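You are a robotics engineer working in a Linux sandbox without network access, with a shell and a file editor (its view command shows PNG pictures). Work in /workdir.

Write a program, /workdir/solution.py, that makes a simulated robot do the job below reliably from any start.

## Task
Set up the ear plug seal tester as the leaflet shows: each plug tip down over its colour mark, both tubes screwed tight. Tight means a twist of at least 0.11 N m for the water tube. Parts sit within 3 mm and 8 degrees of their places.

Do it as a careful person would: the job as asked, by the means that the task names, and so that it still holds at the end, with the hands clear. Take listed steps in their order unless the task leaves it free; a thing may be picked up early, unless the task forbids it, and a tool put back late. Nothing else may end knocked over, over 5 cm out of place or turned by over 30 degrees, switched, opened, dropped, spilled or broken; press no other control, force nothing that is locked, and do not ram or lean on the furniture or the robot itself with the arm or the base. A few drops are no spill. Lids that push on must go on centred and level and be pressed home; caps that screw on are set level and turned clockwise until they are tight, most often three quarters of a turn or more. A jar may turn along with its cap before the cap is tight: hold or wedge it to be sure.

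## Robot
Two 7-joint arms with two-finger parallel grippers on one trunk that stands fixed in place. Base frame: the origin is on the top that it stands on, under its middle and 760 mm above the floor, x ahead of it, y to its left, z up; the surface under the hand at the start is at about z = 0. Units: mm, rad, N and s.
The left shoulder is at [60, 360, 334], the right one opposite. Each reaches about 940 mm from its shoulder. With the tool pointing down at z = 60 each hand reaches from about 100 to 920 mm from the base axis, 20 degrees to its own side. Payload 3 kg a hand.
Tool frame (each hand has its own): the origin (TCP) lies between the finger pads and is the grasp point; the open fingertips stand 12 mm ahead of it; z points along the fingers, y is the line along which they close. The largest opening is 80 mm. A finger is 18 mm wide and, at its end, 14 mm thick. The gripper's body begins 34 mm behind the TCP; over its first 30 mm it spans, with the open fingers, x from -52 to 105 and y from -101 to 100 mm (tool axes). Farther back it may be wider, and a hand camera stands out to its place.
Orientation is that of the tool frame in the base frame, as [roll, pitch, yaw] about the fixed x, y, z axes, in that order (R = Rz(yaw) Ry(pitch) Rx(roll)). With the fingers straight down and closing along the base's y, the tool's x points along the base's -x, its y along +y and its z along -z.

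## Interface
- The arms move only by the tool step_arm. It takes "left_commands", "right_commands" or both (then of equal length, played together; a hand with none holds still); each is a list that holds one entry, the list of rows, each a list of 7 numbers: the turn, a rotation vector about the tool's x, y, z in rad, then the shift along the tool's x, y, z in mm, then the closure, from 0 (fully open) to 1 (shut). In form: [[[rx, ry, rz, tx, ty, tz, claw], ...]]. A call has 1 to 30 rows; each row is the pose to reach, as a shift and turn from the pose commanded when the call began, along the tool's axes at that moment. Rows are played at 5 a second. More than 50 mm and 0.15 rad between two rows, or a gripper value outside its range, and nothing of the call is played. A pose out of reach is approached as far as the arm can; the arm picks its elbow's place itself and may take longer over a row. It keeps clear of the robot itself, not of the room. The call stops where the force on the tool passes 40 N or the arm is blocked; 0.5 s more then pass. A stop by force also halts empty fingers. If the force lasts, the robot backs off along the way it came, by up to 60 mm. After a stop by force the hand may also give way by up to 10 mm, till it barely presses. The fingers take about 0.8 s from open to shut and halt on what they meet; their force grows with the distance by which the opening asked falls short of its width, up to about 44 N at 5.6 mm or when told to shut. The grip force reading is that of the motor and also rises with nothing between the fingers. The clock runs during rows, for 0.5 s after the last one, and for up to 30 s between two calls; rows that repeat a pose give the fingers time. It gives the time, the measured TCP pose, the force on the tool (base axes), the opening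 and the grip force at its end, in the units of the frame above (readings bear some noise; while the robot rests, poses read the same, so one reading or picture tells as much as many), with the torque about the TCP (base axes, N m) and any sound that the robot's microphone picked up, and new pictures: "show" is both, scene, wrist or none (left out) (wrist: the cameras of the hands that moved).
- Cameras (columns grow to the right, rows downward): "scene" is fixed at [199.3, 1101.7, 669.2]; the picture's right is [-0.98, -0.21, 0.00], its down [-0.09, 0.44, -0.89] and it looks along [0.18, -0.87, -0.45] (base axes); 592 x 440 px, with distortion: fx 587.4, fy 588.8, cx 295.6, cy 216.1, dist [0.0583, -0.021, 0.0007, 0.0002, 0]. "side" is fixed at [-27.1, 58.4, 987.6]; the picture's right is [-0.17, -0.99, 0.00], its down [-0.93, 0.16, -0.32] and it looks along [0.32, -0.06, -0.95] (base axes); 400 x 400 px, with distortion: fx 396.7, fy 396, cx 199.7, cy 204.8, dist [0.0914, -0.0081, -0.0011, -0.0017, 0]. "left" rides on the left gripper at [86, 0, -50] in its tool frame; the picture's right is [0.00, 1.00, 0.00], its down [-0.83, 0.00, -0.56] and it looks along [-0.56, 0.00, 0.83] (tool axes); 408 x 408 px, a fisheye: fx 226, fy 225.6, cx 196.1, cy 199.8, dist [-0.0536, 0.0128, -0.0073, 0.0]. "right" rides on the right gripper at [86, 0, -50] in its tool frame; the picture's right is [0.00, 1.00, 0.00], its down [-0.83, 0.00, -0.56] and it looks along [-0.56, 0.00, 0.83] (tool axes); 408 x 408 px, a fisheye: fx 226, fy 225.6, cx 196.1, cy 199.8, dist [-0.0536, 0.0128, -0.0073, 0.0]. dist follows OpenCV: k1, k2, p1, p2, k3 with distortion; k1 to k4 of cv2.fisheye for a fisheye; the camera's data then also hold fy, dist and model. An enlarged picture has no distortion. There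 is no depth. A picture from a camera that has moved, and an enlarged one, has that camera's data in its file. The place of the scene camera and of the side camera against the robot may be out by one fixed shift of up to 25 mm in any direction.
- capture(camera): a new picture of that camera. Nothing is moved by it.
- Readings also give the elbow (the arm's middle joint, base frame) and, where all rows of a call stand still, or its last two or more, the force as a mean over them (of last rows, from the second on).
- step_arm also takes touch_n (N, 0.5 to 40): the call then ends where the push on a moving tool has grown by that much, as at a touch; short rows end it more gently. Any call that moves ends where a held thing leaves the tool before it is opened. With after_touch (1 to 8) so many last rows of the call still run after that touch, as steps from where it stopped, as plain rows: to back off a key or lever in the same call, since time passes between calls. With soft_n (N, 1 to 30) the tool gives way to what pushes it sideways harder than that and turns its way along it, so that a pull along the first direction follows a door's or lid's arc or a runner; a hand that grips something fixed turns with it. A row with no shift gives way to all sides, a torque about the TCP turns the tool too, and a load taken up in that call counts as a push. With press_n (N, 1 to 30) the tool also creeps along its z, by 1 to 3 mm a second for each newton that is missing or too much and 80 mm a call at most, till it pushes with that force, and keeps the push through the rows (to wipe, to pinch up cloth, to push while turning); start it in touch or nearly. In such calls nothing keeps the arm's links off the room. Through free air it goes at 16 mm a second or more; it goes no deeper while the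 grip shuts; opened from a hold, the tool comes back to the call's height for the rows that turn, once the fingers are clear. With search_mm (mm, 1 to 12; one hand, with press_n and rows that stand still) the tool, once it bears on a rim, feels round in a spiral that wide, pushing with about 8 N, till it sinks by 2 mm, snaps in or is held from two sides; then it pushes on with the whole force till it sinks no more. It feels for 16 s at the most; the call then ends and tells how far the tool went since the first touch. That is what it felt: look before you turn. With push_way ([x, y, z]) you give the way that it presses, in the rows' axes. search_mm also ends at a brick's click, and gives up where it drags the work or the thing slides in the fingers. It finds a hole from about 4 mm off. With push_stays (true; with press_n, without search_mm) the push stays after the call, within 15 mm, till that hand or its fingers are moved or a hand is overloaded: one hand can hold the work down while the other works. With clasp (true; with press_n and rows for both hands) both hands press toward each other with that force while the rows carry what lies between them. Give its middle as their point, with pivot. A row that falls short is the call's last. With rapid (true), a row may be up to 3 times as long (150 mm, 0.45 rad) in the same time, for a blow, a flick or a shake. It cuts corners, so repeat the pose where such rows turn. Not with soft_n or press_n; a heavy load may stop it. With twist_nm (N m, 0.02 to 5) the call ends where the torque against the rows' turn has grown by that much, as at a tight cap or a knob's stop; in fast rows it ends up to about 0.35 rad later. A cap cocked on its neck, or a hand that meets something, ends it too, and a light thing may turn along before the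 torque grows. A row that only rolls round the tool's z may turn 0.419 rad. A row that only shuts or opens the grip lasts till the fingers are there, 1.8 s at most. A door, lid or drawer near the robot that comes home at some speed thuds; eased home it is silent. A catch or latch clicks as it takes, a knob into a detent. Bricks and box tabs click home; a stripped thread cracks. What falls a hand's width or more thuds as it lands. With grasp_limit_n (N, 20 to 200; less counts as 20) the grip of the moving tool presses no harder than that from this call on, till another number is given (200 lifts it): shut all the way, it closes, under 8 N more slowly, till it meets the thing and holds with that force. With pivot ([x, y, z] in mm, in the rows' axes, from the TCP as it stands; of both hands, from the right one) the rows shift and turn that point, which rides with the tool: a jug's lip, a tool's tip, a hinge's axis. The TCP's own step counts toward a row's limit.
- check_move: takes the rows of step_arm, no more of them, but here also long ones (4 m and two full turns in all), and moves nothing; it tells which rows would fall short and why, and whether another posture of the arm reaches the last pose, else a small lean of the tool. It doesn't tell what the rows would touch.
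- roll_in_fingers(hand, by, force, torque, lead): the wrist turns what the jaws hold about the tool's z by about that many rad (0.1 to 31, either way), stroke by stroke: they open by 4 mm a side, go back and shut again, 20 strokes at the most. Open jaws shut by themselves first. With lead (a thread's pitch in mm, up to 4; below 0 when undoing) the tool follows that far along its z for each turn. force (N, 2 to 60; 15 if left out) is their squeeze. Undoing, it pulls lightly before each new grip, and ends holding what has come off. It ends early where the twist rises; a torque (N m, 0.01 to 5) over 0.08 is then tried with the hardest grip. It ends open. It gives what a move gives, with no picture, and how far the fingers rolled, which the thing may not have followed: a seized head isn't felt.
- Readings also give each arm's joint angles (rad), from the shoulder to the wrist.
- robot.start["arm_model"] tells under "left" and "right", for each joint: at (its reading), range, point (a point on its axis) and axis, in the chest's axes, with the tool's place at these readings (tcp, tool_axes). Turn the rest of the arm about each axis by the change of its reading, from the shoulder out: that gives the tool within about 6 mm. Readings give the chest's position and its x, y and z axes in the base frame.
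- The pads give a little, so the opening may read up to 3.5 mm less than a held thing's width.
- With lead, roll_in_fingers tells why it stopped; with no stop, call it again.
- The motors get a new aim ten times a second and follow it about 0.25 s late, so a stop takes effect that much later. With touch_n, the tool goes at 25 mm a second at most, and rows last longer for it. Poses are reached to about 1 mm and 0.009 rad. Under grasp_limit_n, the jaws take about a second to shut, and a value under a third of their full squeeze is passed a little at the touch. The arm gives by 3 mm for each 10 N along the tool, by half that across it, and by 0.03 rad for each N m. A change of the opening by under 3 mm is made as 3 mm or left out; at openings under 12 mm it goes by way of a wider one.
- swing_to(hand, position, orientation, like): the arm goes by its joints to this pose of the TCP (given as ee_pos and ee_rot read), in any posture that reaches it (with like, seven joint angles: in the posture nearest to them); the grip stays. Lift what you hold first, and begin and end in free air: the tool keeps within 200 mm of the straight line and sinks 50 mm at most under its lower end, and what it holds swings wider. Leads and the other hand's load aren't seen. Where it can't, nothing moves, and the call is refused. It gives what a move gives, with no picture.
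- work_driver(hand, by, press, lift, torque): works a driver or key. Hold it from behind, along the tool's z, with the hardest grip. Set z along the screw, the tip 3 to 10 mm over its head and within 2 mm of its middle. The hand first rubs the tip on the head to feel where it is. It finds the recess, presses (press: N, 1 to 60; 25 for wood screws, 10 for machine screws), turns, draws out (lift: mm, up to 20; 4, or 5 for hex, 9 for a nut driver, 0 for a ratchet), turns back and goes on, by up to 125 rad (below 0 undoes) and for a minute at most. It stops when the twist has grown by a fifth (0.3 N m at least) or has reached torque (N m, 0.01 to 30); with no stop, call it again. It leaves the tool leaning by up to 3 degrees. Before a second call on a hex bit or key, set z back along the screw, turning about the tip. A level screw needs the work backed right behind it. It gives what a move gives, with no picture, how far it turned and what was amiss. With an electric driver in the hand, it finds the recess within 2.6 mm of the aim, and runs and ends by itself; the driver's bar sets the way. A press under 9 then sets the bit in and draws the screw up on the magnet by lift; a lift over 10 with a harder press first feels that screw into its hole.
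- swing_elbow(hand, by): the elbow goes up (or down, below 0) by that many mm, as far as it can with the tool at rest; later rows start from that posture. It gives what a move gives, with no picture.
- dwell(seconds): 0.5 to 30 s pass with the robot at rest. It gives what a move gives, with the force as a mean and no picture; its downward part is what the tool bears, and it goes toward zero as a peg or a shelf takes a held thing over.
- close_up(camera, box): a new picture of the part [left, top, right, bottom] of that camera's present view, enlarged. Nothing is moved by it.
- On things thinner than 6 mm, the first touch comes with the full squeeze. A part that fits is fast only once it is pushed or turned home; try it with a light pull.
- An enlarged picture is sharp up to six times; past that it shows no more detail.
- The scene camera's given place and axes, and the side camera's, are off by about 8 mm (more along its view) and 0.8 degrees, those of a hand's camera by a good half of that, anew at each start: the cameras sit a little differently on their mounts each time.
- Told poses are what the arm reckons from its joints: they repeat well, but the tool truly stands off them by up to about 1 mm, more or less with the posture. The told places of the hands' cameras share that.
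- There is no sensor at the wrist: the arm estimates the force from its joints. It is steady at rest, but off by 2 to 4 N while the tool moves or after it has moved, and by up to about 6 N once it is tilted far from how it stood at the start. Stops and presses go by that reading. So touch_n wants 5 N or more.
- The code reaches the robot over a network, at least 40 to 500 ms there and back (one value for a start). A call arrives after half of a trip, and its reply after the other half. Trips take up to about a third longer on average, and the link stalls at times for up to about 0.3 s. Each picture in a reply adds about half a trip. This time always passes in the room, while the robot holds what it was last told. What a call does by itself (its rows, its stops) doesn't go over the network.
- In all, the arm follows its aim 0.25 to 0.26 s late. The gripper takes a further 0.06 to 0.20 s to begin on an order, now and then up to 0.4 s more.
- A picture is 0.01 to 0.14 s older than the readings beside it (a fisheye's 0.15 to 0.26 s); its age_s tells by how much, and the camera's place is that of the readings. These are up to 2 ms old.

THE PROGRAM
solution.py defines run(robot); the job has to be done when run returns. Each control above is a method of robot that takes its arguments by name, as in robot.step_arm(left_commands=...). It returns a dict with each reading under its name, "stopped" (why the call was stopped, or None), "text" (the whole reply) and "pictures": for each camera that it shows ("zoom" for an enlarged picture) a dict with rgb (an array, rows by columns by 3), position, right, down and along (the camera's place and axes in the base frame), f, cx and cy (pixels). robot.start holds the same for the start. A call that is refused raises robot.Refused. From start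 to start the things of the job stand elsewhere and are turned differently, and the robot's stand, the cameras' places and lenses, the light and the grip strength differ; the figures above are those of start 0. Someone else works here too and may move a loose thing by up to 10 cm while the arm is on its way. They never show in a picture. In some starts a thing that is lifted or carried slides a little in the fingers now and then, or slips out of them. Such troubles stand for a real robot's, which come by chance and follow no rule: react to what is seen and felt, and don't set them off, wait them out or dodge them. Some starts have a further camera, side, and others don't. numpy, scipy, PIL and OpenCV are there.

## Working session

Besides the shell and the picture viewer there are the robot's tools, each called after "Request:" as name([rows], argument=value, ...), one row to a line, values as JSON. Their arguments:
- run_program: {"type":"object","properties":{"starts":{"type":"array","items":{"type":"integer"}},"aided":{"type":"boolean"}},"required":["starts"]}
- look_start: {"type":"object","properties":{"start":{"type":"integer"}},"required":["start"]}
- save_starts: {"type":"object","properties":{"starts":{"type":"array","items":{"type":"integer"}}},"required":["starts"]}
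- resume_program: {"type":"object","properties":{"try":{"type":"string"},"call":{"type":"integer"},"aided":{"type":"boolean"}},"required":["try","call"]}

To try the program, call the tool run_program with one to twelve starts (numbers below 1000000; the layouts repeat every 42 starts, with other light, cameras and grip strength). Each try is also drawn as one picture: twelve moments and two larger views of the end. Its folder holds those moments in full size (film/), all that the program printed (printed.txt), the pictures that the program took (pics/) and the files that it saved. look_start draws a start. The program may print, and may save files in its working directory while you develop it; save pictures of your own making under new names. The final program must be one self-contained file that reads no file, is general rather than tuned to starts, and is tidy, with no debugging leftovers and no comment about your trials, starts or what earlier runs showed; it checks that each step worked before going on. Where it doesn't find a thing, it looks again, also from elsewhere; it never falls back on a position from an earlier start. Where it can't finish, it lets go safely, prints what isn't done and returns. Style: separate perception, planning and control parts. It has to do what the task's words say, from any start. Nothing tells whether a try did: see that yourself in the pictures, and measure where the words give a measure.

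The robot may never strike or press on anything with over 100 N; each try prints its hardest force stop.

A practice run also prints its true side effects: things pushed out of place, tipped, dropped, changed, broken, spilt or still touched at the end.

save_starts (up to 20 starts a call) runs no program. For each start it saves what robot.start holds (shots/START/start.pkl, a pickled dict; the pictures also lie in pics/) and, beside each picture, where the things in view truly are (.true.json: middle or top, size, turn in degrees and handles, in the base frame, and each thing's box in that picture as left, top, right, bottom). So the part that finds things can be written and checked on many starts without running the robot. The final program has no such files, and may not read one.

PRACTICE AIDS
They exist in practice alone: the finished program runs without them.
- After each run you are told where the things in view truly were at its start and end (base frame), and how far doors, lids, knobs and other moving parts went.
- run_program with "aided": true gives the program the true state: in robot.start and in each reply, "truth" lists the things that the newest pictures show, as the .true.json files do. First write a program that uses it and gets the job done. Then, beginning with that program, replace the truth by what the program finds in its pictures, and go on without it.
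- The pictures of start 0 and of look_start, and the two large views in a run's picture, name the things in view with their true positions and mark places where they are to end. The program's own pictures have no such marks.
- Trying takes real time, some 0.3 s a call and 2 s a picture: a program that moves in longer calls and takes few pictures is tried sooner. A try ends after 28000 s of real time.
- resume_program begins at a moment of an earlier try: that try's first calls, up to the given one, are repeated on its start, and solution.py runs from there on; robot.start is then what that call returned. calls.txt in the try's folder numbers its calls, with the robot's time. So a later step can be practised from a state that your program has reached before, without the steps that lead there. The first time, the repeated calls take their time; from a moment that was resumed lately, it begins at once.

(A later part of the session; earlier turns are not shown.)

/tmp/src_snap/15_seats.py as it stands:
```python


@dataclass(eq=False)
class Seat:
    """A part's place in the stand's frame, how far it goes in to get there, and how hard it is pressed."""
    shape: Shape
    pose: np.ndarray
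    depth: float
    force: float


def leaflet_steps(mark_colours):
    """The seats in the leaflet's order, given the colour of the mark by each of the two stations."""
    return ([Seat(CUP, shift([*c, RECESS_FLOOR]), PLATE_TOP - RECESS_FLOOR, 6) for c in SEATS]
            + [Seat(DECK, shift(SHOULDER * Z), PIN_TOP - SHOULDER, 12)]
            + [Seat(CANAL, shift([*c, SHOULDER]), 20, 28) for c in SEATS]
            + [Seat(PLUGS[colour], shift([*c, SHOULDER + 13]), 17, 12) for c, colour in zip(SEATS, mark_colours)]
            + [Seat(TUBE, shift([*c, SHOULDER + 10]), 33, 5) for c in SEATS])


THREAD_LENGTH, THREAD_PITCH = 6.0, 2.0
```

```bash
cd /workdir/dev && cat ed.py mkdev.sh && cat src/00_head.py src/60_arm.py
```

```text
def sub(f, a, b, n=1):
    p = '/workdir/dev/' + (f if f.endswith('.py') else __import__('glob').glob('/workdir/dev/src/' + f + '*')[0][13:])
    s = open(p).read()
    assert s.count(a) == n, (f, s.count(a), a[:70])
    open(p, 'w').write(s.replace(a, b))
def span(f, a, z, b):
    """replace from the start of a up to (not including) z"""
    p = '/workdir/dev/' + (f if f.endswith('.py') else __import__('glob').glob('/workdir/dev/src/' + f + '*')[0][13:])
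    s = open(p).read()
    assert s.count(a) == 1, (f, s.count(a), a[:70])
    i = s.index(a); j = s.index(z, i + 1) if z else len(s)
    open(p, 'w').write(s[:i] + b + s[j:])
cat /workdir/dev/src/*.py /workdir/dev/tail.py > /workdir/solution.py; python /workdir/dev/lint.py /workdir/solution.py
"""Sets up the ear plug seal tester: cups, deck, ear canals, plugs and water tubes, in that order.

Units are mm, rad, N and s. A pose is a 4 x 4 matrix in the base frame unless it is named otherwise.
"""
import collections
import functools
import heapq
import itertools
from dataclasses import dataclass

import cv2
import numpy as np
from numpy.lib.stride_tricks import sliding_window_view
from scipy.optimize import least_squares
from scipy.spatial.transform import Rotation

# ======================================================================================
# Geometry
# ======================================================================================

X, Y, Z = np.eye(3)


def norm(v):
    return np.linalg.norm(v, axis=-1)


def unit(v):
    return v / np.maximum(norm(v), 1e-12)[..., None]


def turn(axis, angle, centre=(0.0, 0.0, 0.0)):
    """The pose (or poses, for many angles) that turns about an axis through a centre."""
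    angle = np.asarray(angle, float)[..., None, None]
    cross = np.cross(np.eye(3), axis)
    out = np.tile(np.eye(4), angle.shape[:-2] + (1, 1))
    out[..., :3, :3] += np.sin(angle) * cross + (1 - np.cos(angle)) * (cross @ cross)
    out[..., :3, 3] = centre - out[..., :3, :3] @ centre
    return out


def shift(offset):
    offset = np.asarray(offset, float)
    out = np.tile(np.eye(4), offset.shape[:-1] + (1, 1))
    out[..., :3, 3] = offset
    return out


def from_step(step):
    """The pose given by a rotation vector and a shift, six numbers in all."""
    out = shift(step[3:6])
    out[:3, :3] = cv2.Rodrigues(np.array(step[:3], float))[0]
    return out


def to_step(pose):
    return np.r_[Rotation.from_matrix(pose[:3, :3]).as_rotvec(), pose[:3, 3]]


def inverse(pose):
    return np.linalg.inv(pose)


def apply(pose, points):
    """Points (n, 3) carried by a pose, or by each of many poses."""
    return points @ np.swapaxes(pose[..., :3, :3], -1, -2) + pose[..., None, :3, 3]


def spot(pose, point=(0.0, 0.0, 0.0)):
    """Where one point of a posed frame lies."""
    return pose[..., :3, :3] @ np.asarray(point, float) + pose[..., :3, 3]


def angle_between(a, b):
    return np.arccos(np.clip(np.sum(unit(a) * unit(b), -1), -1, 1))


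def swing(a, b, centre=(0.0, 0.0, 0.0)):
    """The least turn that takes direction a to direction b."""
    axis = np.cross(a, b)
    if norm(axis) < 1e-9:
        axis = np.cross(a, X if abs(a[0]) < 0.9 else Y)
    return turn(unit(axis), angle_between(a, b), centre)


def along(origin, axis):
    """A pose at an origin whose z is the given axis."""
    return shift(origin) @ swing(Z, unit(np.asarray(axis, float)))


def heading(angle):
    return np.stack([np.cos(angle), np.sin(angle), np.zeros_like(angle, float)], -1)


def around(count):
    return np.linspace(-np.pi, np.pi, count, endpoint=False)


DOWN = turn(Y, np.pi)


# ======================================================================================
# Control
# ======================================================================================

TIGHT = 0.11  # N m that a water tube has to bear
SNUG = 0.2  # growth of the torque, in N m, that ends a stroke
MOST_TRIES = 16  # moves and setbacks for one seat
SEARCH_CENTRE = (280.0, 20.0)  # where the cameras begin to look for the stand
# Camera places round the stand, as x, y and yaw for the left hand; those of the right hand are mirrored.
STATIONS = [(20, 215, 0.0), (150, 150, -1.5), (-20, 40, -2.8), (170, 330, 1.2), (-40, -200, -1.5)]


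class Setback(Exception):
    """A step has not worked out."""


class Refusal(Setback):
    """The robot has refused a call, and nothing has moved."""


class Link:
    """The connection to the robot, and its latest readings."""

    def __init__(self, robot):
        self.robot, self.readings = robot, dict(robot.start)

    def call(self, control, **arguments):
        try:
            reply = getattr(self.robot, control)(**arguments)
        except self.robot.Refused as refusal:
            raise Refusal(f"{control} was refused: {refusal}") from refusal
        self.readings.update({name: value for name, value in reply.items() if value is not None})
        return reply


class Arm:
    """One arm with its gripper and camera. What it holds is kept as a part posed in the tool frame."""

    def __init__(self, link, side):
        start = link.robot.start
        self.link, self.side, self.sign = link, side, 1 if side == "left" else -1
        self.chain = Chain(start["arm_model"][side], shift(start["chest position"]))
        self.lens, self.mount = start["pictures"][side], MOUNT
        self.closure, self.held, self.held_gap = 0.0, None, 0.0
        postures = self.chain.postures(shift([300, 390 * self.sign, 580]) @ DOWN)
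        self.rest = postures[self.chain.strain(postures).argmin()]

    def reading(self, name):
        return np.array(self.link.readings[f"{self.side}_{name}"], float)

    @property
    def pose(self):
        return from_step([*Rotation.from_euler("xyz", self.reading("ee_rot")).as_rotvec(), *self.reading("ee_pos")])

    @property
    def joints(self):
        return self.reading("joint angles")

    @property
    def gap(self):
        return float(self.reading("finger_gap"))

    def body(self):
        return hand_solids(self.gap) + (self.held.solids() if self.held else [])

    def load(self):
        """The held part, posed in the base frame."""
        return Part(self.held.shape, self.pose @ self.held.pose)

    def command(self, control, **arguments):
        """Whether a call ran to its end without being stopped."""
        stopped = self.link.call(control, **arguments)["stopped"]
        if self.held and self.gap < 0.5 * self.held_gap:
            name, self.held = self.held.shape.name, None
            raise Setback(f"the {name} slipped out of the fingers")
        return not stopped

    def rows(self, steps, closure):
        return {f"{self.side}_commands": [[[*map(float, step), float(closure)] for step in steps]]}

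    def play(self, steps, **options):
        return self.command("step_arm", **self.rows(steps, self.closure), **options)

    def can_reach(self, pose, gap):
        """Whether the robot knows of a posture for a pose."""
        rows = self.rows([to_step(inverse(self.pose) @ pose)], 1 - gap / 80)
        return "no clear posture" not in self.link.call("check_move", **rows)["text"]

    def trace(self, poses):
        """Goes through poses that lie close together; returns whether it got there without a stop."""
        for stretch in np.array_split(poses, 1 + len(poses) // 25):
            steps = [to_step(inverse(self.pose) @ pose) for pose in stretch]
            if "fall short" in self.link.call("check_move", **self.rows(steps, self.closure))["text"]:
                raise Refusal("the arm would fall short")
            if not self.play(steps):
                return False
        return True

    def move(self, pose, pace=20.0, **options):
        """Goes straight to a pose, so many mm a row; returns whether it got there without a stop."""
        step = to_step(inverse(self.pose) @ pose)
        count = int(np.clip(np.ceil(max(norm(step[:3]) / 0.1, norm(step[3:]) / pace)), 1, 28))
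        return self.play(np.outer(np.r_[1:count + 1, count, count] / count, step), **options)

    def rise(self, height, **options):
        return self.move(shift(height * Z) @ self.pose, **options)

    def swing(self, joints, pose=None):
        """Goes by the joints to a posture; where the robot will not, the tool is led along the same path."""
        pose = self.chain.tool(joints) if pose is None else pose
        try:
            return self.command("swing_to", hand=self.side, position=spot(pose).tolist(), like=joints.tolist(),
                                orientation=Rotation.from_matrix(pose[:3, :3]).as_euler("xyz").tolist())
        except Refusal:
            path = np.linspace(self.joints, joints, 2 + int(norm(joints - self.joints) / 0.04))
            return self.trace(np.r_[self.chain.tool(path[1:]), pose[None]])

    def roll_range(self):
        """How far the tool can roll about its z from where it is: back (below 0) and on."""
        sense = np.sign(self.chain.axes[6] @ self.chain.tool_at[:3, 2])
        return np.sort(sense * (self.chain.limits[6] - self.joints[6])) + [0.15, -0.2]

    def open(self, gap):
        self.closure, self.held = float(np.clip(1 - gap / 80, 0, 1)), None
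        self.play(np.zeros((2, 6)))

    def shut(self, width, force):
        """Closes the fingers; returns whether they have met a thing of the given width."""
        self.closure = 1.0
        self.play(np.zeros((2, 6)), grasp_limit_n=force)
        return abs(self.gap + 1.2 - width) < 2.6

    def hold(self, part):
        self.held, self.held_gap = Part(part.shape, inverse(self.pose) @ part.pose), self.gap

    def press(self, force, rows=8, **options):
        """Pushes straight down with a force, then takes the load off again; returns the pose under load."""
        self.play(np.zeros((rows, 6)), press_n=force, push_way=(-self.pose[2, :3]).tolist(), **options)
        loaded = self.pose
        self.rise(0.3 * np.clip(self.reading("wrist_force")[2] - 1, 0, force))
        return loaded

    def look(self, points, blinds=()):
        """An enlarged picture that takes in the given points."""
        tool, lens = self.pose, self.lens
        x, y, z = apply(inverse(tool @ self.mount), points).T
        angle = np.arctan2(np.hypot(x, y), z)
        radius = angle * np.polyval([*lens["dist"][::-1], 1], np.minimum(angle, 1.3) ** 2)
        uv = unit(np.c_[x, y]) * radius[:, None] * [lens["f"], lens["fy"]] + [lens["cx"], lens["cy"]]
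        size = np.array(lens["rgb"].shape[1::-1])
        uv = np.clip(uv, 0, size)
        half = np.maximum(np.ptp(uv, axis=0) / 2, size / 12)
        centre = np.clip((uv.min(0) + uv.max(0)) / 2, half, size - half)
        box = np.r_[centre - half, centre + half].round().astype(int).tolist()
        zoom = self.link.call("close_up", camera=self.side, box=box)["pictures"]["zoom"]
        own = [solid.moved(tool) for solid in hand_solids(self.gap)[:5]]
        return Picture(zoom["rgb"], tool @ self.mount, zoom["f"], (zoom["cx"], zoom["cy"]), own + list(blinds))

    def look_round(self, point, radius, blinds=()):
        return self.look(point + radius * heading(around(4)), blinds)

    def look_at(self, part, margin, blinds=()):
        outward = part.surface() - part.middle
        return self.look(part.surface() + margin * (unit(outward) + np.sign(outward) / 2), blinds)
```

```bash
cd /workdir/dev && cat src/05_solid.py src/10_shapes.py src/15_seats.py src/30_scene.py
```

```text
def surface_distance(local, half, rounded):
    """The signed distance of points from a box or cylinder, given in its own frame."""
    (x, y, z), (a, b, c) = np.moveaxis(np.abs(local), -1, 0), np.moveaxis(half, -1, 0)
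    x, y, z = np.sqrt(x * x + rounded * y * y) - a, y - b - 1e6 * rounded, z - c
    outside = np.sqrt(np.maximum(x, 0) ** 2 + np.maximum(y, 0) ** 2 + np.maximum(z, 0) ** 2)
    return outside + np.minimum(np.maximum(np.maximum(x, y), z), 0)


@functools.cache
def surface_points(half, rounded, spacing):
    """Points along a box's edges, or over a cylinder's wall."""
    marks = [np.linspace(-h, h, int(np.ceil(2 * h / spacing)) + 1) for h in half]
    if rounded:
        ring = half[0] * heading(around(max(8, 3 * len(marks[0]))))
        return np.concatenate([ring + z * Z for z in marks[2]])
    grid = np.stack(np.meshgrid(*marks), -1).reshape(-1, 3)
    return grid[np.isclose(np.abs(grid), half).sum(1) >= 2]


class Solid:
    """A box, or with `rounded` an upright cylinder, grown by `pad` on all sides."""

    def __init__(self, pose, half, rounded=False, pad=0.0, spacing=11.0):
        self.pose, self.half = pose, np.asarray(half, float)
        self.rounded, self.pad, self.spacing = rounded, pad, spacing

    def moved(self, pose):
        return Solid(pose @ self.pose, self.half, self.rounded, self.pad, self.spacing)

    def padded(self, pad):
        return Solid(self.pose, self.half, self.rounded, self.pad + pad, self.spacing)

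    def local(self, points):
        return (points - self.pose[:3, 3]) @ self.pose[:3, :3]

    def distance(self, points):
        return surface_distance(self.local(points), self.half, self.rounded) - self.pad

    def cuts(self, eye, points):
        """Whether the solid stands in the line of sight from the eye to each point."""
        start = self.local(points)
        way = self.local(eye) - start + 1e-9
        enter, leave = 0.0, 1.0
        for i in range(2 * self.rounded, 3):
            middle, spread = -start[..., i] / way[..., i], self.half[i] / np.abs(way[..., i])
            enter, leave = np.maximum(enter, middle - spread), np.minimum(leave, middle + spread)
        if self.rounded:
            (x, y, _), (dx, dy, _) = np.moveaxis(start, -1, 0), np.moveaxis(way, -1, 0)
            run = dx * dx + dy * dy
            middle = -(x * dx + y * dy) / run
            spread = np.sqrt(np.maximum(middle ** 2 - (x * x + y * y - self.half[0] ** 2) / run, 0))
            enter, leave = np.maximum(enter, middle - spread), np.minimum(leave, middle + spread)
        return enter < leave

    def points(self):
        return apply(self.pose, surface_points(tuple(self.half), self.rounded, self.spacing))


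def block(x, y, z, **options):
    """The box that spans the given ranges."""
    span = np.sort(np.array([x, y, z], float))
    return Solid(shift(span.mean(1)), np.ptp(span, axis=1) / 2, **options)


def drum(radius, z, centre=(0.0, 0.0), **options):
    return Solid(shift([*centre, np.mean(z)]), [radius, radius, np.ptp(z) / 2], True, **options)


# ======================================================================================
# The parts of the tester
# ======================================================================================

def circle(radius, z, centre=(0.0, 0.0), count=32, printed=False):
    """Edge samples of a level circle: point, tangent and, for a printed line, the way it faces."""
    out = heading(around(count))
    return np.stack([np.array([*centre, z]) + radius * out, np.cross(Z, out), printed * out], 1)


def oblong(half, corner, z, spacing, centre=(0.0, 0.0)):
    """Edge samples of the straight sides of a level rectangle with rounded corners."""
    samples = []
    for out, run, (offset, length) in ((X, Y, half), (-X, Y, half), (Y, X, half[::-1]), (-Y, X, half[::-1])):
        for way in np.linspace(corner - length, length - corner, 1 + int(2 * (length - corner) / spacing)):
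            samples.append([np.array([*centre, z]) + offset * out + way * run, run, 0 * out])
    return np.array(samples)


def wall(low, high, count, centre=(0.0, 0.0)):
    """Samples of the two outlines of a cone between two (z, radius) pairs: centre, radius, slope, side."""
    slope = (high[1] - low[1]) / (high[0] - low[0])
    levels = np.linspace(low, high, 2 * count + 1)[1::2]
    return np.array([[*centre, z, radius, slope, side] for z, radius in levels for side in (-1, 1)])


def dots(radius, z, centre=(0.0, 0.0), count=8):
    return circle(radius, z, centre, count)[:, 0]


DARK, RED = (-0.6, -0.6, -0.6), (1.0, -1.0, 0.0)


class Shape:
    """A kind of part as the cameras see it. Its frame's origin is under its middle and z points up.

    `grain` is the step of a search for it, and `sure` the rating from which a picture is taken to show it.
    """

    def __init__(self, name, rims, walls, opaque, colours, solids, grain, sure=0.36, lying_tilt=90.0, ink=DARK):
        self.name, self.rims, self.walls = name, np.concatenate(rims), np.concatenate(walls)
        self.opaque, self.solids, self.grain, self.sure, self.lying_tilt = opaque, solids, grain, sure, lying_tilt
        self.colours = {colour: np.concatenate(points) for colour, points in colours.items()}
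        self.surface = np.concatenate([solid.points() for solid in solids])
        self.height = self.surface[:, 2].max()
        self.middle = self.height / 2 * Z
        self.radius = norm(self.surface[:, :2]).max()
        self.inks = np.outer(np.r_[self.rims[:, 2].any(1), np.zeros(len(self.walls))], ink)
        self.is_round = all(solid.rounded for solid in solids)

    def edges(self, eye):
        """Points and tangents of the edges, and how plainly each shows from the eye (or from many eyes)."""
        eye = eye[..., None, :]
        centre, (radius, slope, side) = self.walls[:, :3], self.walls[:, 3:].T
        x, y, z = np.moveaxis(eye - centre, -1, 0)
        cosine = (radius + slope * z) / (np.hypot(x, y) + 1e-9)
        out = heading(np.arctan2(y, x) + side * np.arccos(np.clip(cosine, -1, 1)))
        rim, run, facing = (self.rims[:, i] + 0 * eye for i in range(3))
        points = np.concatenate([rim, centre + radius[:, None] * out], -2)
        tangents = np.concatenate([run, Z + slope[:, None] * out], -2)
        seen = np.concatenate([np.sum(facing * unit(eye - rim), -1) >= 0.3 * norm(facing), np.abs(cosine) < 1], -1)
        for solid in self.opaque:
            seen &= ~solid.cuts(eye, points)
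        return points, tangents, seen * np.sin(angle_between(tangents, eye - points))


SEATS = [(0.0, 34.0), (0.0, -34.0)]
POSTS = [(0.0, 74.0), (0.0, -74.0)]
MARKS = [(-34.0, 34.0), (-34.0, -34.0)]
PLATE_TOP, RECESS_FLOOR, SHOULDER, PIN_TOP = 13.0, 9.0, 58.0, 76.0
THREAD_PITCH = 2.0

STAND = Shape(
    "stand",
    rims=[oblong((45.2, 95.1), 9, 11.5, 12, (-3, 0))]
    + [circle(5.9, PLATE_TOP, c, 16) for c in MARKS] + [oblong((8.1, 17.1), 3, PLATE_TOP, 4, c) for c in MARKS]
    + [circle(19.6, 11.4, c, 16) for c in SEATS] + [circle(6.5, SHOULDER - 1, c, 12) for c in POSTS],
    walls=[wall((20, 6.5), (56, 6.5), 4, c) for c in POSTS] + [wall((60, 3), (73, 3), 4, c) for c in POSTS],
    opaque=[drum(r, (0, z), c) for c in POSTS for r, z in ((6.3, SHOULDER - 1.2), (2.8, PIN_TOP - 1))],
    colours={"white": [dots(2, PLATE_TOP, (x, y + d), 4) for x, y in MARKS for d in (-11.5, 11.5)]},
    solids=[block((-48, 42), (-95, 95), (0, PLATE_TOP))]
    + [drum(r, (0, z), c) for c in POSTS for r, z in ((6.5, SHOULDER), (3, PIN_TOP))],
    grain=2.5)

DECK = Shape(
    "deck",
    rims=[oblong((24.05, 86.05), 8, z, 9) for z in (0.8, 9.7)] + [circle(3.2, 10, c, 12) for c in POSTS]
    + [circle(r, z, c, 20) for c in SEATS for r, z in ((10.15, 20), (14.05, 20), (14.1, 11.2))],
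    walls=[wall((11, 14.15), (19, 14.15), 2, c) for c in SEATS],
    opaque=[block((-23.95, 23.95), (-85.95, 85.95), (0.9, 9.6))] + [drum(13.9, (9, 19.9), c) for c in SEATS],
    colours={"blue": [dots(12.2, 19, c) for c in SEATS],
             "white": [dots(12, 10, (0, y), 4) for y in (-68, 0, 68)]},
    solids=[block((-24, 24), (-86, 86), (0, 10))] + [drum(14.3, (10, 20), c) for c in SEATS],
    grain=2.5)

CUP = Shape(
    "drip cup",
    rims=[circle(18, 0.4), circle(18, 40), circle(16.6, 40, count=16), circle(16.6, 2.8, count=16)]
    + [circle(18.2, z, count=24, printed=True) for z in (12, 20, 28)],
    walls=[wall((0, 18), (40, 18), 12)],
    opaque=[], colours={}, solids=[drum(18, (0, 40))], grain=1.3, ink=RED)

CUP_FLOOR = Shape("cup floor", [circle(16.6, 2.9, count=64)], [np.zeros((0, 6))], [], {}, CUP.solids, CUP.grain)

TUBE = Shape(
    "water tube",
    rims=[circle(19.35, 0.1), circle(19.3, 15.9), circle(16.95, 74), circle(14.5, 74, count=16)]
    + [circle(17.15, z, count=20, printed=True) for z in (44, 54, 64)],
    walls=[wall((0, 19.4), (16, 19.4), 5), wall((17, 16.9), (74, 16.9), 14)],
    opaque=[drum(19.2, (0.2, 15.8))],
    colours={"blue": [dots(17.5, z) for z in (4, 12)]},
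    solids=[drum(19.4, (0, 16)), drum(17, (16, 74))], grain=1.8, lying_tilt=92.3)

CANAL = Shape(
    "ear canal",
    rims=[circle(9.95, 0.75, count=24), circle(13, 20.1), circle(12.95, 29.4), circle(7.8, 30, count=20)],
    walls=[wall((1, 10), (20, 10), 8), wall((20, 13), (29.3, 13), 4)],
    opaque=[drum(9.9, (0.8, 21)), drum(12.9, (20.15, 29.35)), drum(12.2, (21, 29.9))],
    colours={"peach": [dots(7, 4), dots(8, 14), dots(10.5, 23), dots(10.5, 29)]},
    solids=[drum(10, (0, 20), spacing=7), drum(13, (20, 30), spacing=7)], grain=1.2, sure=0.45, lying_tilt=83.0)


def plug_shape(colour, flanges):
    """An ear plug, tip down: its flanges, each from one (z, radius) pair to another, and its stem."""
    cores = [drum(radius - 0.15, (z, high[0] - 0.1))
             for low, high in flanges for z, radius in np.linspace(low, high, 5)[1::2]]
    return Shape(
        f"{colour} plug",
        rims=[circle(2.3, 0.1, count=12), circle(3.15, 29.3, count=16), circle(2.4, 30, count=12)]
        + [circle(radius, z, count=int(4 * radius)) for _, (z, radius) in flanges],
        walls=[wall(low, high, 3) for low, high in flanges]
        + [wall((16, 2.7), (20, 2.7), 3), wall((20.5, 3.1), (29.3, 3.1), 5)],
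        opaque=[drum(2.2, (0.2, 29.9)), drum(2.9, (20.5, 29.2))] + cores,
        colours={colour: [dots(r, z, count=4) for r, z in ((1.5, 2), (3, 8), (4.5, 12.5), (1, 19), (1.5, 28))]},
        solids=[drum(r, z, spacing=5) for r, z in ((3.2, (0, 5)), (4.6, (5, 11)), (6.2, (11, 14)), (3.2, (14, 30)))],
        grain=0.7, sure=0.44, lying_tilt=79.0)


FLANGES = {"yellow": [((0.5, 2.7), (4.5, 4.2)), ((5.2, 3.6), (9.1, 5.25)), ((9.8, 4.5), (13.7, 6.2))],
           "black": [((0.5, 2.8), (7, 4.75)), ((7.5, 4.0), (13.8, 6.2))]}
PLUGS = {colour: plug_shape(colour, flanges) for colour, flanges in FLANGES.items()}


@dataclass(eq=False)
class Seat:
    """A part's place in the stand's frame, how far it goes in, how hard it is pressed, and its thread's length."""
    shape: Shape
    pose: np.ndarray
    depth: float
    force: float
    thread: float = 0.0


def leaflet_steps(mark_colours):
    """The seats in the leaflet's order, given the colour of the mark by each of the two stations."""
    return ([Seat(CUP, shift([*c, RECESS_FLOOR]), PLATE_TOP - RECESS_FLOOR, 6) for c in SEATS]
            + [Seat(DECK, shift(SHOULDER * Z), PIN_TOP - SHOULDER, 12)]
            + [Seat(CANAL, shift([*c, SHOULDER]), 20, 8) for c in SEATS]
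            + [Seat(PLUGS[colour], shift([*c, SHOULDER + 13]), 17, 8) for c, colour in zip(SEATS, mark_colours)]
            + [Seat(TUBE, shift([*c, SHOULDER + 10]), 33, 5, thread=6) for c in SEATS])


def furnishings():
    """Keep-out zones in the stand's frame: leaflet, mouse, laptop, tripod, ear block and plug case."""
    laptop = turn(Z, 0.45)
    return [Solid(shift([244, 135, 124]) @ turn(Y, 0.524), [1, 211, 153], pad=3),
            block((252, 362), (-80, 350), (-9, 135)),
            Solid(shift([177, -401, 8]) @ turn(Z, 0.68), [40, 21, 9], pad=9),
            Solid(shift([313, -590, 36]) @ laptop, [125, 170, 45], pad=5),
            Solid(shift([203, -640, 155]) @ laptop, [25, 170, 165], pad=10),
            block((-93, 127), (-650, -535), (-9, 410), pad=10),
            block((-107, 113), (-710, -505), (-9, 31)),
            block((-70, 6), (428, 540), (-9, 33), pad=2),
            block((-88, 24), (446, 522), (-9, 33), pad=2),
            drum(24, (-9, 32), (358, -136))]


BOARD_LEVEL = 9.0
BOARD = [block((-92, 148), (-350, 350), (-BOARD_LEVEL, 0)), block((-57, -31), (-260, -160), (0, 19)),
         block((64, 104), (171, 179), (0, 8)), block((64, 104), (281, 289), (0, 8))]
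MAST = [block((-65, 62), (-50, 50), (0, 105)), block((-190, 5), (-35, 35), (0, 950), pad=10)]


class Scene:
    """What is known of the bench: furnishings, stand, seats filled, loose parts, and places where a grip is awkward."""

    def __init__(self, stand):
        self.bench = self.stand = stand
        self.board = [solid.moved(stand) for solid in BOARD]
        self.room = [solid.moved(stand) for solid in furnishings()] + MAST
        self.loose, self.filled, self.awkward = [], [], []

    def seated(self, seat):
        return Part(seat.shape, self.stand @ seat.pose)

    def tester(self):
        return [Part(STAND, self.stand)] + [self.seated(seat) for seat in self.filled]

    def solids(self, but=None):
        return (self.room + self.board + [solid for part in self.tester() for solid in part.solids()]
                + [solid.padded(2) for part in self.loose if part is not but for solid in part.solids()])

    def level(self, points):
        """The height of the table, the board, the stand's plate or the deck under each point."""
        out = np.zeros(points.shape[:-1])
        for solid in [self.board[0]] + [part.solids()[0] for part in self.tester() if not part.shape.is_round]:
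            over = (np.abs(solid.local(points)[..., :2]) < solid.half[:2]).all(-1)
            out = np.where(over, spot(solid.pose)[2] + solid.half[2], out)
        return out

    def flat_spots(self):
        """For each side of the stand: places clear of the board's edge, the handiest first."""
        grid = np.mgrid[-35:250:25, 115:320:25, 0:1].reshape(3, -1).T
        for side in (1, -1):
            spots = apply(self.bench, grid[np.argsort(norm(grid - [50, 150, 0]))] * [1, side, 1])
            spots[:, 2] = self.level(spots)
            yield spots[np.ptp(self.level(spots[:, None] + 40 * heading(around(8))), axis=1) < 1]


def blinds_of(parts):
    """The solids by which some parts hide what is behind them."""
    return [solid.moved(part.pose) for part in parts for solid in part.shape.opaque]


def mark_colours(picture, stand):
    """The colour of the mark by each of the stand's two stations."""
    marks = apply(stand, np.array([dots(2, PLATE_TOP, centre) for centre in MARKS]))
    first, second = sample(picture.colours()["yellow"], picture.project(marks)).mean(1)
    return ("yellow", "black") if first >= second else ("black", "yellow")


def candidates(shape, pictures, scene):
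    """Parts of one shape that pictures from one place may show on the bench, the likeliest first."""
    grid = np.mgrid[-40:720:40, -600:601:40, 0:1].reshape(3, -1).T.astype(float)
    grid[:, 2] = scene.level(grid)
    middles = grid + 0.7 * shape.middle
    margins = np.array([np.minimum(uv := p.project(middles), p.size - uv).min(1) * p.shows(middles) for p in pictures])
    resting, known, guesses = resting_poses(shape, quick=True), scene.tester() + scene.loose, []
    for point, middle, margin, index in zip(grid, middles, margins.max(0), margins.argmax(0)):
        picture = pictures[index]
        if margin > 10 and all(picture.has_colour(colour, middle, 22 + 0.5 * shape.height) for colour in shape.colours):
            poses, scores = slide(shape, shift(point) @ resting, picture, 24)
            poses = poses[np.argsort(-scores)[:2]]
            weight = credibility(Part(shape, poses[0]), picture, known)
            if weight > 0.3:
                guesses.append((weight * scores.max(), poses, picture))
    parts = []
    for _, poses, picture in sorted(guesses, key=lambda guess: -guess[0])[:10]:
        parts.append(best_fit(shape, poses, [picture]))
        parts[-1].score *= credibility(parts[-1], picture, known)
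    parts.sort(key=lambda part: -part.score)
    return [part for i, part in enumerate(parts) if all(norm(part.middle - p.middle) > 20 for p in parts[:i])]


def steadied(part, eye, scene):
    """The nearest pose in which the part stands or lies flat, and is seen from the eye in the same place."""
    tilt, rests = angle_between(part.axis, Z), np.radians([0, part.shape.lying_tilt, 180])
    pose = turn(unit(np.cross(Z, part.axis)), rests[np.abs(rests - tilt).argmin()] - tilt, part.middle) @ part.pose
    ray = part.middle - eye
    return shift(ray * (scene.level(part.middle) - apply(pose, part.shape.surface)[:, 2].min()) / ray[2]) @ pose


def both_ways(shape, pose):
    """A pose and, for a cup, whose ends look much alike, the pose with its ends swapped."""
    return pose @ turn(X, [0, np.pi] if shape is CUP else [0], shape.middle)


def end_signs(pose, picture):
    """How well a cup's ends suit a pose: by the edge of its floor and, if it stands, by its bright rim."""
    floor = Match(CUP_FLOOR, pose, picture, 0.6)
    ends = picture.project(apply(pose, np.r_[dots(18, 0, count=400), dots(18, 40, count=400)]))
    apart = norm(picture.project(apply(pose, floor.points))[:, None] - ends).min(1) > max(floor.reach, 2)
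    paleness = np.log(cv2.GaussianBlur(picture.rgb.astype(np.float32), (0, 0), 1.0).min(2) + 6)
    rim, inside = (apply(pose, dots(radius, 40, count=64)) for radius in (17.3, 15.7))
    contrast = np.tanh((sample(paleness, picture.project(rim)) - sample(paleness, picture.project(inside))) / 0.04)
    return (floor.trust(floor.errors(pose))[apart].sum() / len(CUP_FLOOR.rims)
            + 0.5 * abs(pose[2, 2]) * np.mean(contrast * picture.shows(rim)) + 0.05 * pose[2, 2])


def locate(guess, pictures, scene, reach):
    """A loose part as the pictures show it, sought in all its attitudes within reach of a guess."""
    shape, resting = guess.shape, resting_poses(guess.shape)
    free = seek(shape, shift(guess.middle - spot(resting, shape.middle)) @ resting, pictures, reach, 4)
    free = likeliest([free, seek(shape, guess.pose[None], pictures, reach)])
    free = likeliest([free, seek(shape, both_ways(shape, free.pose), pictures, 3)])
    flat = seek(shape, both_ways(shape, steadied(free, pictures[-1].eye, scene)), pictures, 8, doubt=LEVEL)
    part = flat if flat.score > 0.85 * free.score else free
    if shape is CUP:
        part.pose = max(both_ways(shape, part.pose), key=lambda pose: sum(end_signs(pose, p) for p in pictures))
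    return part


def credibility(part, picture, known):
    """From 0 to 1: low for a part that is half hidden, is seen against a known part, or would stand inside one."""
    solids = [solid for other in known for solid in other.solids()]
    core = (part.surface() + part.middle) / 2
    if any(solid.distance(core).min() < -2 for solid in solids):
        return 0.0
    beyond = part.middle + 300 * unit(part.middle - picture.eye)
    backed = any(solid.cuts(picture.eye, beyond) for solid in solids)
    return (0.55 if backed else 1) * ramp(Match(part.shape, part.pose, picture, 1).share, 0.4, 0.9)


def locate_held(part, picture, tool):
    """A part in the fingers, where it may have slid and tipped about the line along which they close."""
    tipped = turn(tool[:3, 1], np.linspace(-0.42, 0.42, 13), spot(tool, 6 * Z)) @ part.pose
    ways = [way * d for way in (Z, tool[:3, 2], part.axis) for d in np.arange(-12, 13, 1.5)]
    options = dict(doubt=np.array([0.02, 0.3, 0.05, 1.2, 0.6, 4]), axes=tool)
    stayed = best_fit(part.shape, [part.pose], [picture], **options)
    slid = seek(part.shape, (shift(ways)[:, None] @ tipped).reshape(-1, 4, 4), [picture], 0, 5, **options)
    found = stayed if stayed.score > 0.9 * slid.score else slid
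    return trued(found, part, picture.eye, spot(tool)) if part.shape.is_round else found


def trued(found, expected, eye, grasp):
    """One picture tells a round part's distance and slight lean poorly; these are taken from how it was gripped."""
    pose, ray = found.pose, unit(found.middle - eye)
    if angle_between(found.axis, expected.axis) < 0.065:
        pose = swing(found.axis, expected.axis, found.middle) @ pose
    gripped = spot(expected.pose, spot(inverse(expected.pose), grasp) * Z)
    depth = np.linalg.lstsq(np.c_[ray, pose[:3, 2]], gripped - spot(pose), rcond=0.2)[0][0]
    return Part(found.shape, shift(np.clip(depth, -2.5, 2.5) * ray) @ pose, found.score)


def locate_seated(part, picture):
    """A part at its seat, where it may stand too high or askew."""
    leans = [np.eye(4)] + [turn(axis, 0.15, spot(part.pose)) for axis in heading(around(6))]
    poses = [shift(rise * Z) @ lean @ part.pose for rise in range(0, 20, 2) for lean in leans]
    options = dict(doubt=np.array([0.1, 0.1, 0.05, 1, 1, 3]))
    home = best_fit(part.shape, [part.pose], [picture], **options)
    other = likeliest([seek(part.shape, np.array(poses), [picture], 2, **options),
                       best_fit(part.shape, shift(np.outer([3, 6, 9], Z)) @ part.pose, [picture], **options)])
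    return home if home.score > 0.85 * other.score else other
```

```bash
cd /workdir/dev && cat src/20_edges.py
```

```text
# ======================================================================================
# Perception
# ======================================================================================

MOUNT = shift([86.2, 0, -50.2]) @ turn(Y, -0.598) @ turn(Z, np.pi / 2)
DIRECTIONS = 12
FAINT = 0.2


def sample(image, uv):
    flat = uv.reshape(len(uv), -1, 2).astype(np.float32)
    return cv2.remap(image, flat, None, cv2.INTER_LINEAR).reshape(uv.shape[:-1] + image.shape[2:])


def ramp(values, zero, one):
    return np.clip((values - zero) / (one - zero), 0, 1)


def remembered(method):
    """Makes a picture's method work out each of its results only once."""
    def lookup(self, *arguments):
        key = (method.__name__, *arguments)
        if key not in self.memory:
            self.memory[key] = method(self, *arguments)
        return self.memory[key]
    return lookup


class Picture:
    """A picture without distortion, its camera's pose, and the solids that may hide things in it."""

    def __init__(self, rgb, pose, focal, centre, blinds=()):
        self.rgb, self.pose, self.focal = rgb, pose, focal
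        self.centre, self.blinds = np.asarray(centre, float), list(blinds)
        self.size, self.eye, self.memory = np.array(rgb.shape[1::-1]), spot(pose), {}

    def project(self, points):
        local = (points - self.eye) @ self.pose[:3, :3]
        return self.centre + self.focal * local[..., :2] / np.maximum(local[..., 2:], 1.0)

    def on_level(self, uv, height):
        """The points at a height that are seen at the given pixels."""
        ray = (np.asarray(uv, float) - self.centre) / self.focal @ self.pose[:3, :2].T + self.pose[:3, 2]
        return self.eye + ray * ((height - self.eye[2]) / np.minimum(ray[..., 2], -1e-3))[..., None]

    def scale(self, point):
        """Pixels to a millimetre at a point."""
        return self.focal / max((point - self.eye) @ self.pose[:3, 2], 20.0)

    def shows(self, points):
        uv = self.project(points)
        seen = ((uv > 2) & (uv < self.size - 3)).all(-1)
        for blind in self.blinds:
            seen &= ~blind.cuts(self.eye, points)
        return seen

    def normals(self, points, tangents):
        return unit(self.project(points + 0.05 * tangents) - self.project(points))[..., ::-1] * [1, -1]

    @remembered
    def slopes(self, blur):
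        """Colour gradients along columns and rows, in units of the picture's grain."""
        smooth = cv2.GaussianBlur(np.sqrt(self.rgb.astype(np.float32) + 10), (0, 0), blur)
        dx, dy = (cv2.Sobel(smooth, cv2.CV_32F, i, 1 - i, scale=blur / 8) for i in (1, 0))
        grain = np.percentile(np.hypot(norm(dx[::3, ::3]), norm(dy[::3, ::3])), 30) + 0.01
        return dx / grain, dy / grain

    @remembered
    def edge_maps(self, cell):
        """For each direction: how much more of an edge each cell holds than the cells round it."""
        dx, dy = self.slopes(max(0.8, cell / 4))
        xx, xy, yy = ((a * b).sum(-1) for a, b in ((dx, dx), (dx, dy), (dy, dy)))
        strength = np.maximum(np.sqrt(np.hypot(xx - yy, 2 * xy)) - 1.0, 0)
        strength, angle = strength / (strength + 2.5), np.arctan2(2 * xy, xx - yy)
        maps = []
        for direction in np.arange(DIRECTIONS, dtype=np.float32) * np.float32(2 * np.pi / DIRECTIONS):
            edge = cv2.dilate(strength * ramp(np.cos(angle - direction), 0.55, 0.92), np.ones((cell | 1,) * 2))
            edge = cv2.GaussianBlur(edge[::cell, ::cell], (0, 0), 0.6)
            maps.append(edge - cv2.blur(edge, (15, 15)))
        return np.array(maps)

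    @remembered
    def colours(self):
        """How well each pixel has each of the parts' colours, from 0 to 1."""
        red, green, blue = np.moveaxis(np.log(cv2.GaussianBlur(self.rgb.astype(np.float32), (0, 0), 1.0) + 6), -1, 0)
        usual = np.log(np.float32(min(np.median(self.rgb[..., 1]), 110) + 6))
        grey, lit = ramp(np.abs(red - blue), 0.32, 0.2), np.maximum(ramp(red - usual, 0, 0.25), 0.3)
        return {"blue": ramp(blue - red, 0.5, 0.75),
                "yellow": ramp(green - blue, 0.4, 0.7),
                "peach": ramp(red - green, 0.03, 0.09) * ramp(green - blue, 0.45, 0.33) * lit,
                "black": grey * ramp(green - usual, -0.1, -0.35),
                "white": grey * ramp(green - usual, -0.05, 0.2)}

    def has_colour(self, name, point, reach):
        """Whether a colour shows anywhere within reach (mm) of a point."""
        span = reach * self.scale(point)
        (left, top), (right, bottom) = np.maximum(self.project(point) + [[-span], [span]], 0).astype(int)
        return (self.colours()[name][top:bottom, left:right] > 0.5).sum() > 20 * self.scale(point) ** 2

    def profile(self, uv, normal, steps):
        """The colour slopes across and along edges, at steps along their normals."""
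        dx, dy = (sample(slope, uv[:, None] + steps[:, None] * normal[:, None]) for slope in self.slopes(1.0))
        nx, ny = normal.T[:, :, None, None]
        return dx * nx + dy * ny, dy * nx - dx * ny

    def match(self, points, tangents, inks, reach):
        """For points on a model's edges and printed lines: their likes in the picture, with normals and weights."""
        uv, normal, printed = self.project(points), self.normals(points, tangents), inks.any(1)
        steps = np.arange(-np.ceil(reach) - 1, np.ceil(reach) + 1.1, 0.5)
        across, astray = map(norm, self.profile(uv, normal, steps))
        if printed.any():
            half = max(1.3, 0.35 * self.scale(points[0]))
            flanks = [side * self.profile(uv[printed], normal[printed], steps - side * half)[0] for side in (1, -1)]
            across[printed], astray[printed] = 1.5 * np.sum(flanks * inks[printed, None], -1).min(0), 0
        strength = np.maximum(across - 1.5 * astray - 0.7, 0)[:, 1:-1]
        before, here, after = across[:, :-2], across[:, 1:-1], across[:, 2:]
        merit = np.log1p(strength) * (here >= before) * (here > after) * np.exp(-0.7 * (steps[1:-1] / reach) ** 2)
        best = np.arange(len(uv)), merit.argmax(1)
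        peak = 0.25 * (after - before)[best] / np.maximum((2 * here - before - after)[best], 1e-6)
        weight = (strength / (strength + 2.0))[best] * (merit[best] > 0)
        return uv + (steps[1:-1][best[1]] + np.clip(peak, -0.5, 0.5))[:, None] * normal, normal, weight


class Match:
    """A posed shape's edges, each paired with an edge of a picture that lies within reach (mm)."""

    def __init__(self, shape, pose, picture, reach):
        points, tangents, plain = shape.edges(spot(inverse(pose), picture.eye))
        seen = (plain > 0.2) & picture.shows(apply(pose, points))
        self.picture, self.points, self.plain, self.inks = picture, points[seen], plain[seen], shape.inks[seen]
        self.share = self.plain.sum() / plain.sum()
        self.reach = max(1.5, reach * picture.scale(spot(pose, shape.middle)))
        self.targets, self.normals, self.weights = np.zeros((0, 2)), np.zeros((0, 2)), np.zeros(0)
        if seen.any():
            self.targets, self.normals, strength = picture.match(
                apply(pose, self.points), tangents[seen] @ pose[:3, :3].T, self.inks, self.reach)
            self.weights = strength * self.plain

    def errors(self, pose):
        return np.sum((self.picture.project(apply(pose, self.points)) - self.targets) * self.normals, 1)

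    def trust(self, errors):
        return self.weights / (1 + (errors / (0.7 * self.reach)) ** 2) ** 2


def refine(matches, poses_of, values, doubt):
    """Gauss-Newton steps on the values that give each match's pose; doubt is how far from 0 each may be."""
    def errors(values):
        return [match.errors(pose) for match, pose in zip(matches, poses_of(values))]

    base = np.concatenate(errors(values))
    jacobian = np.stack([(np.concatenate(errors(values + d)) - base) / 1e-4 for d in 1e-4 * np.eye(len(values))], 1)
    prior = 4 / np.square(doubt)
    for _ in range(3):
        residuals = errors(values)
        trust = np.concatenate([match.trust(r) for match, r in zip(matches, residuals)])
        values = values - np.linalg.solve(jacobian.T @ (jacobian * trust[:, None]) + np.diag(prior),
                                          jacobian.T @ (trust * np.concatenate(residuals)) + prior * values)
    return values


LOOSE = np.array([0.3, 0.3, 0.3, 10, 10, 6])
LEVEL = np.array([0.004, 0.004, 0.3, 10, 10, 0.4])


def fit(shape, pose, pictures, doubt=LOOSE, axes=np.eye(4)):
    """Moves a pose till the shape's edges lie on the pictures'; doubt is for turns and shifts in the axes."""
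    frame = shift(spot(pose, shape.middle) - spot(axes)) @ axes
    rest, values = inverse(frame) @ pose, np.zeros(6)

    def poses_of(values):
        return [frame @ from_step(values) @ rest] * len(pictures)

    for reach in np.geomspace(1.6 * shape.grain, 0.45, 5):
        matches = [Match(shape, pose, picture, reach) for picture in pictures]
        values = refine(matches, poses_of, values, doubt)
        pose = poses_of(values)[0]
    return pose


def rating(shape, pose, picture):
    """How well a picture bears out a pose, from 0 to 1, by the edges, lines and colours that it should show."""
    match = Match(shape, pose, picture, 0.7)
    support, printed = match.trust(match.errors(pose)), match.inks.any(1)
    score = support.sum() / max(match.plain.sum(), 12.0)
    if not shape.colours:
        score *= ramp((support[printed].sum() + 1) / (match.plain[printed].sum() + 1), -0.1, 0.35)
    for colour, points in shape.colours.items():
        points = apply(pose, points)
        points = points[picture.shows(points)]
        if len(points) and shape.is_round:
            score *= ramp(sample(picture.colours()[colour], picture.project(points)).mean(), 0.1, 0.32)
    return score


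def slide(shape, poses, picture, reach):
    """Slides each pose level by up to reach (mm) to where it suits the picture; returns poses and scores."""
    middles = spot(poses, shape.middle)
    scale = picture.scale(middles[0])
    cell = max(2, round(shape.grain * scale))
    span = int(np.ceil(reach * scale / cell))
    points, tangents, weights = shape.edges(spot(inverse(poses), picture.eye))
    points = apply(poses, points)
    normals = picture.normals(points, tangents @ np.swapaxes(poses[:, :3, :3], 1, 2))
    layers = np.round(np.arctan2(normals[..., 1], normals[..., 0]) * DIRECTIONS / np.pi).astype(int) % DIRECTIONS
    weights, maps = weights / weights.sum(1, keepdims=True), picture.edge_maps(cell)
    for colour, spots in shape.colours.items():
        points = np.concatenate([points, apply(poses, spots)], 1)
        layers = np.pad(layers, ((0, 0), (0, len(spots))), constant_values=len(maps))
        weights = np.pad(weights, ((0, 0), (0, len(spots))), constant_values=0.3 / len(spots))
        maps = np.concatenate([maps, picture.colours()[colour][None, ::cell, ::cell]])
    width = 2 * span + 1
    windows = sliding_window_view(np.pad(maps, ((0, 0), (width, width), (width, width))), (width, width), (1, 2))
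    corners = np.round(picture.project(points) / cell).astype(int) + span + 1
    corners = np.clip(corners, 0, np.array(windows.shape[2:0:-1]) - 1)
    totals = np.array([weight[used] @ windows[layer[used], corner[used, 1], corner[used, 0]].reshape(-1, width ** 2)
                       for weight, used, layer, corner in zip(np.float32(weights), weights > 0, layers, corners)])
    offsets = cell * (np.stack(np.divmod(totals.argmax(1), width)[::-1], 1) - span)
    return shift(picture.on_level(picture.project(middles) + offsets, middles[:, 2]) - middles) @ poses, totals.max(1)


def resting_poses(shape, quick=False):
    """The ways in which a shape may stand, lean or lie on a level at z = 0, with its middle over the origin."""
    if shape.is_round:
        rings = [(0, 1), (22, 10), (shape.lying_tilt, 32), (180, 1)]
        if not quick:
            rings += [(11, 6), (36, 16), (56, 22), (shape.lying_tilt - 14, 28), (shape.lying_tilt + 14, 28), (160, 8)]
        poses = np.concatenate([turn(Z, around(count)) @ turn(Y, np.radians(tilt)) for tilt, count in rings])
    elif shape is DECK:
        poses = np.concatenate([turn(Z, around(48) / 2) @ lean for lean in
                                (np.eye(4), *turn(Y, [-0.25, 0.25]), *turn(X, [-0.12, 0.12]))])
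    else:
        poses = turn(Z, around(96))
    lowest = apply(poses, shape.surface)[..., 2].min(1)
    return shift(-np.c_[spot(poses, shape.middle)[:, :2], lowest]) @ poses


@dataclass(eq=False)
class Part:
    shape: Shape
    pose: np.ndarray
    score: float = 1.0

    @property
    def middle(self):
        return spot(self.pose, self.shape.middle)

    @property
    def axis(self):
        return self.pose[:3, 2]

    @property
    def is_sure(self):
        return self.score > self.shape.sure

    def surface(self):
        return apply(self.pose, self.shape.surface)

    def solids(self):
        return [solid.moved(self.pose) for solid in self.shape.solids]


def likeliest(parts):
    """The best rated of some parts; one that stands on its head has to be rated clearly better."""
    return max(parts, key=lambda part: part.score * (0.85 if part.axis[2] < -0.5 else 1))


def best_fit(shape, poses, pictures, **options):
    """Fits each of a few poses and returns the part that all the pictures bear out best."""
    fitted = [fit(shape, pose, pictures, **options) for pose in poses]
    return likeliest(Part(shape, pose, min(rating(shape, pose, picture) for picture in pictures)) for pose in fitted)


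def seek(shape, poses, pictures, reach, count=3, **options):
    """The part that the pictures show within reach of one of many poses."""
    poses, scores = slide(shape, poses, pictures[-1], reach)
    return best_fit(shape, poses[np.argsort(-scores)[:count]], pictures, **options)


def calibrate(sightings, board_level):
    """The correction to a hand camera's mount, and the stand's pose, from pictures and the stand in each."""
    guess = levelled(sightings[0][1], board_level)
    pictures = [picture for picture, _ in sightings]

    def poses_of(values):
        back, stand = inverse(from_step(values[:6])), guess @ from_step(values[6:])
        return [picture.pose @ back @ inverse(picture.pose) @ stand for picture in pictures]

    def mismatch(values):
        errors = [picture.project(apply(pose, STAND.rims[::4, 0])) - picture.project(apply(seen, STAND.rims[::4, 0]))
                  for (picture, seen), pose in zip(sightings, poses_of(values))]
        return np.r_[np.ravel(errors), values / doubt]

    doubt = np.array([0.02, 0.02, 0.02, 8, 8, 8, 0.001, 0.001, 0.2, 30, 30, 0.3])
    values = least_squares(mismatch, np.zeros(12), x_scale=doubt, loss="soft_l1").x
    for reach in (2.0, 1.2, 0.8):
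        matches = [Match(STAND, pose, picture, reach) for picture, pose in zip(pictures, poses_of(values))]
        values = refine(matches, poses_of, values, doubt)
    return from_step(values[:6]), levelled(guess @ from_step(values[6:]), board_level)


def levelled(pose, height):
    """A pose set upright, with its origin at a height."""
    return shift((height - pose[2, 3]) * Z) @ swing(pose[:3, 2], Z, spot(pose)) @ pose
```

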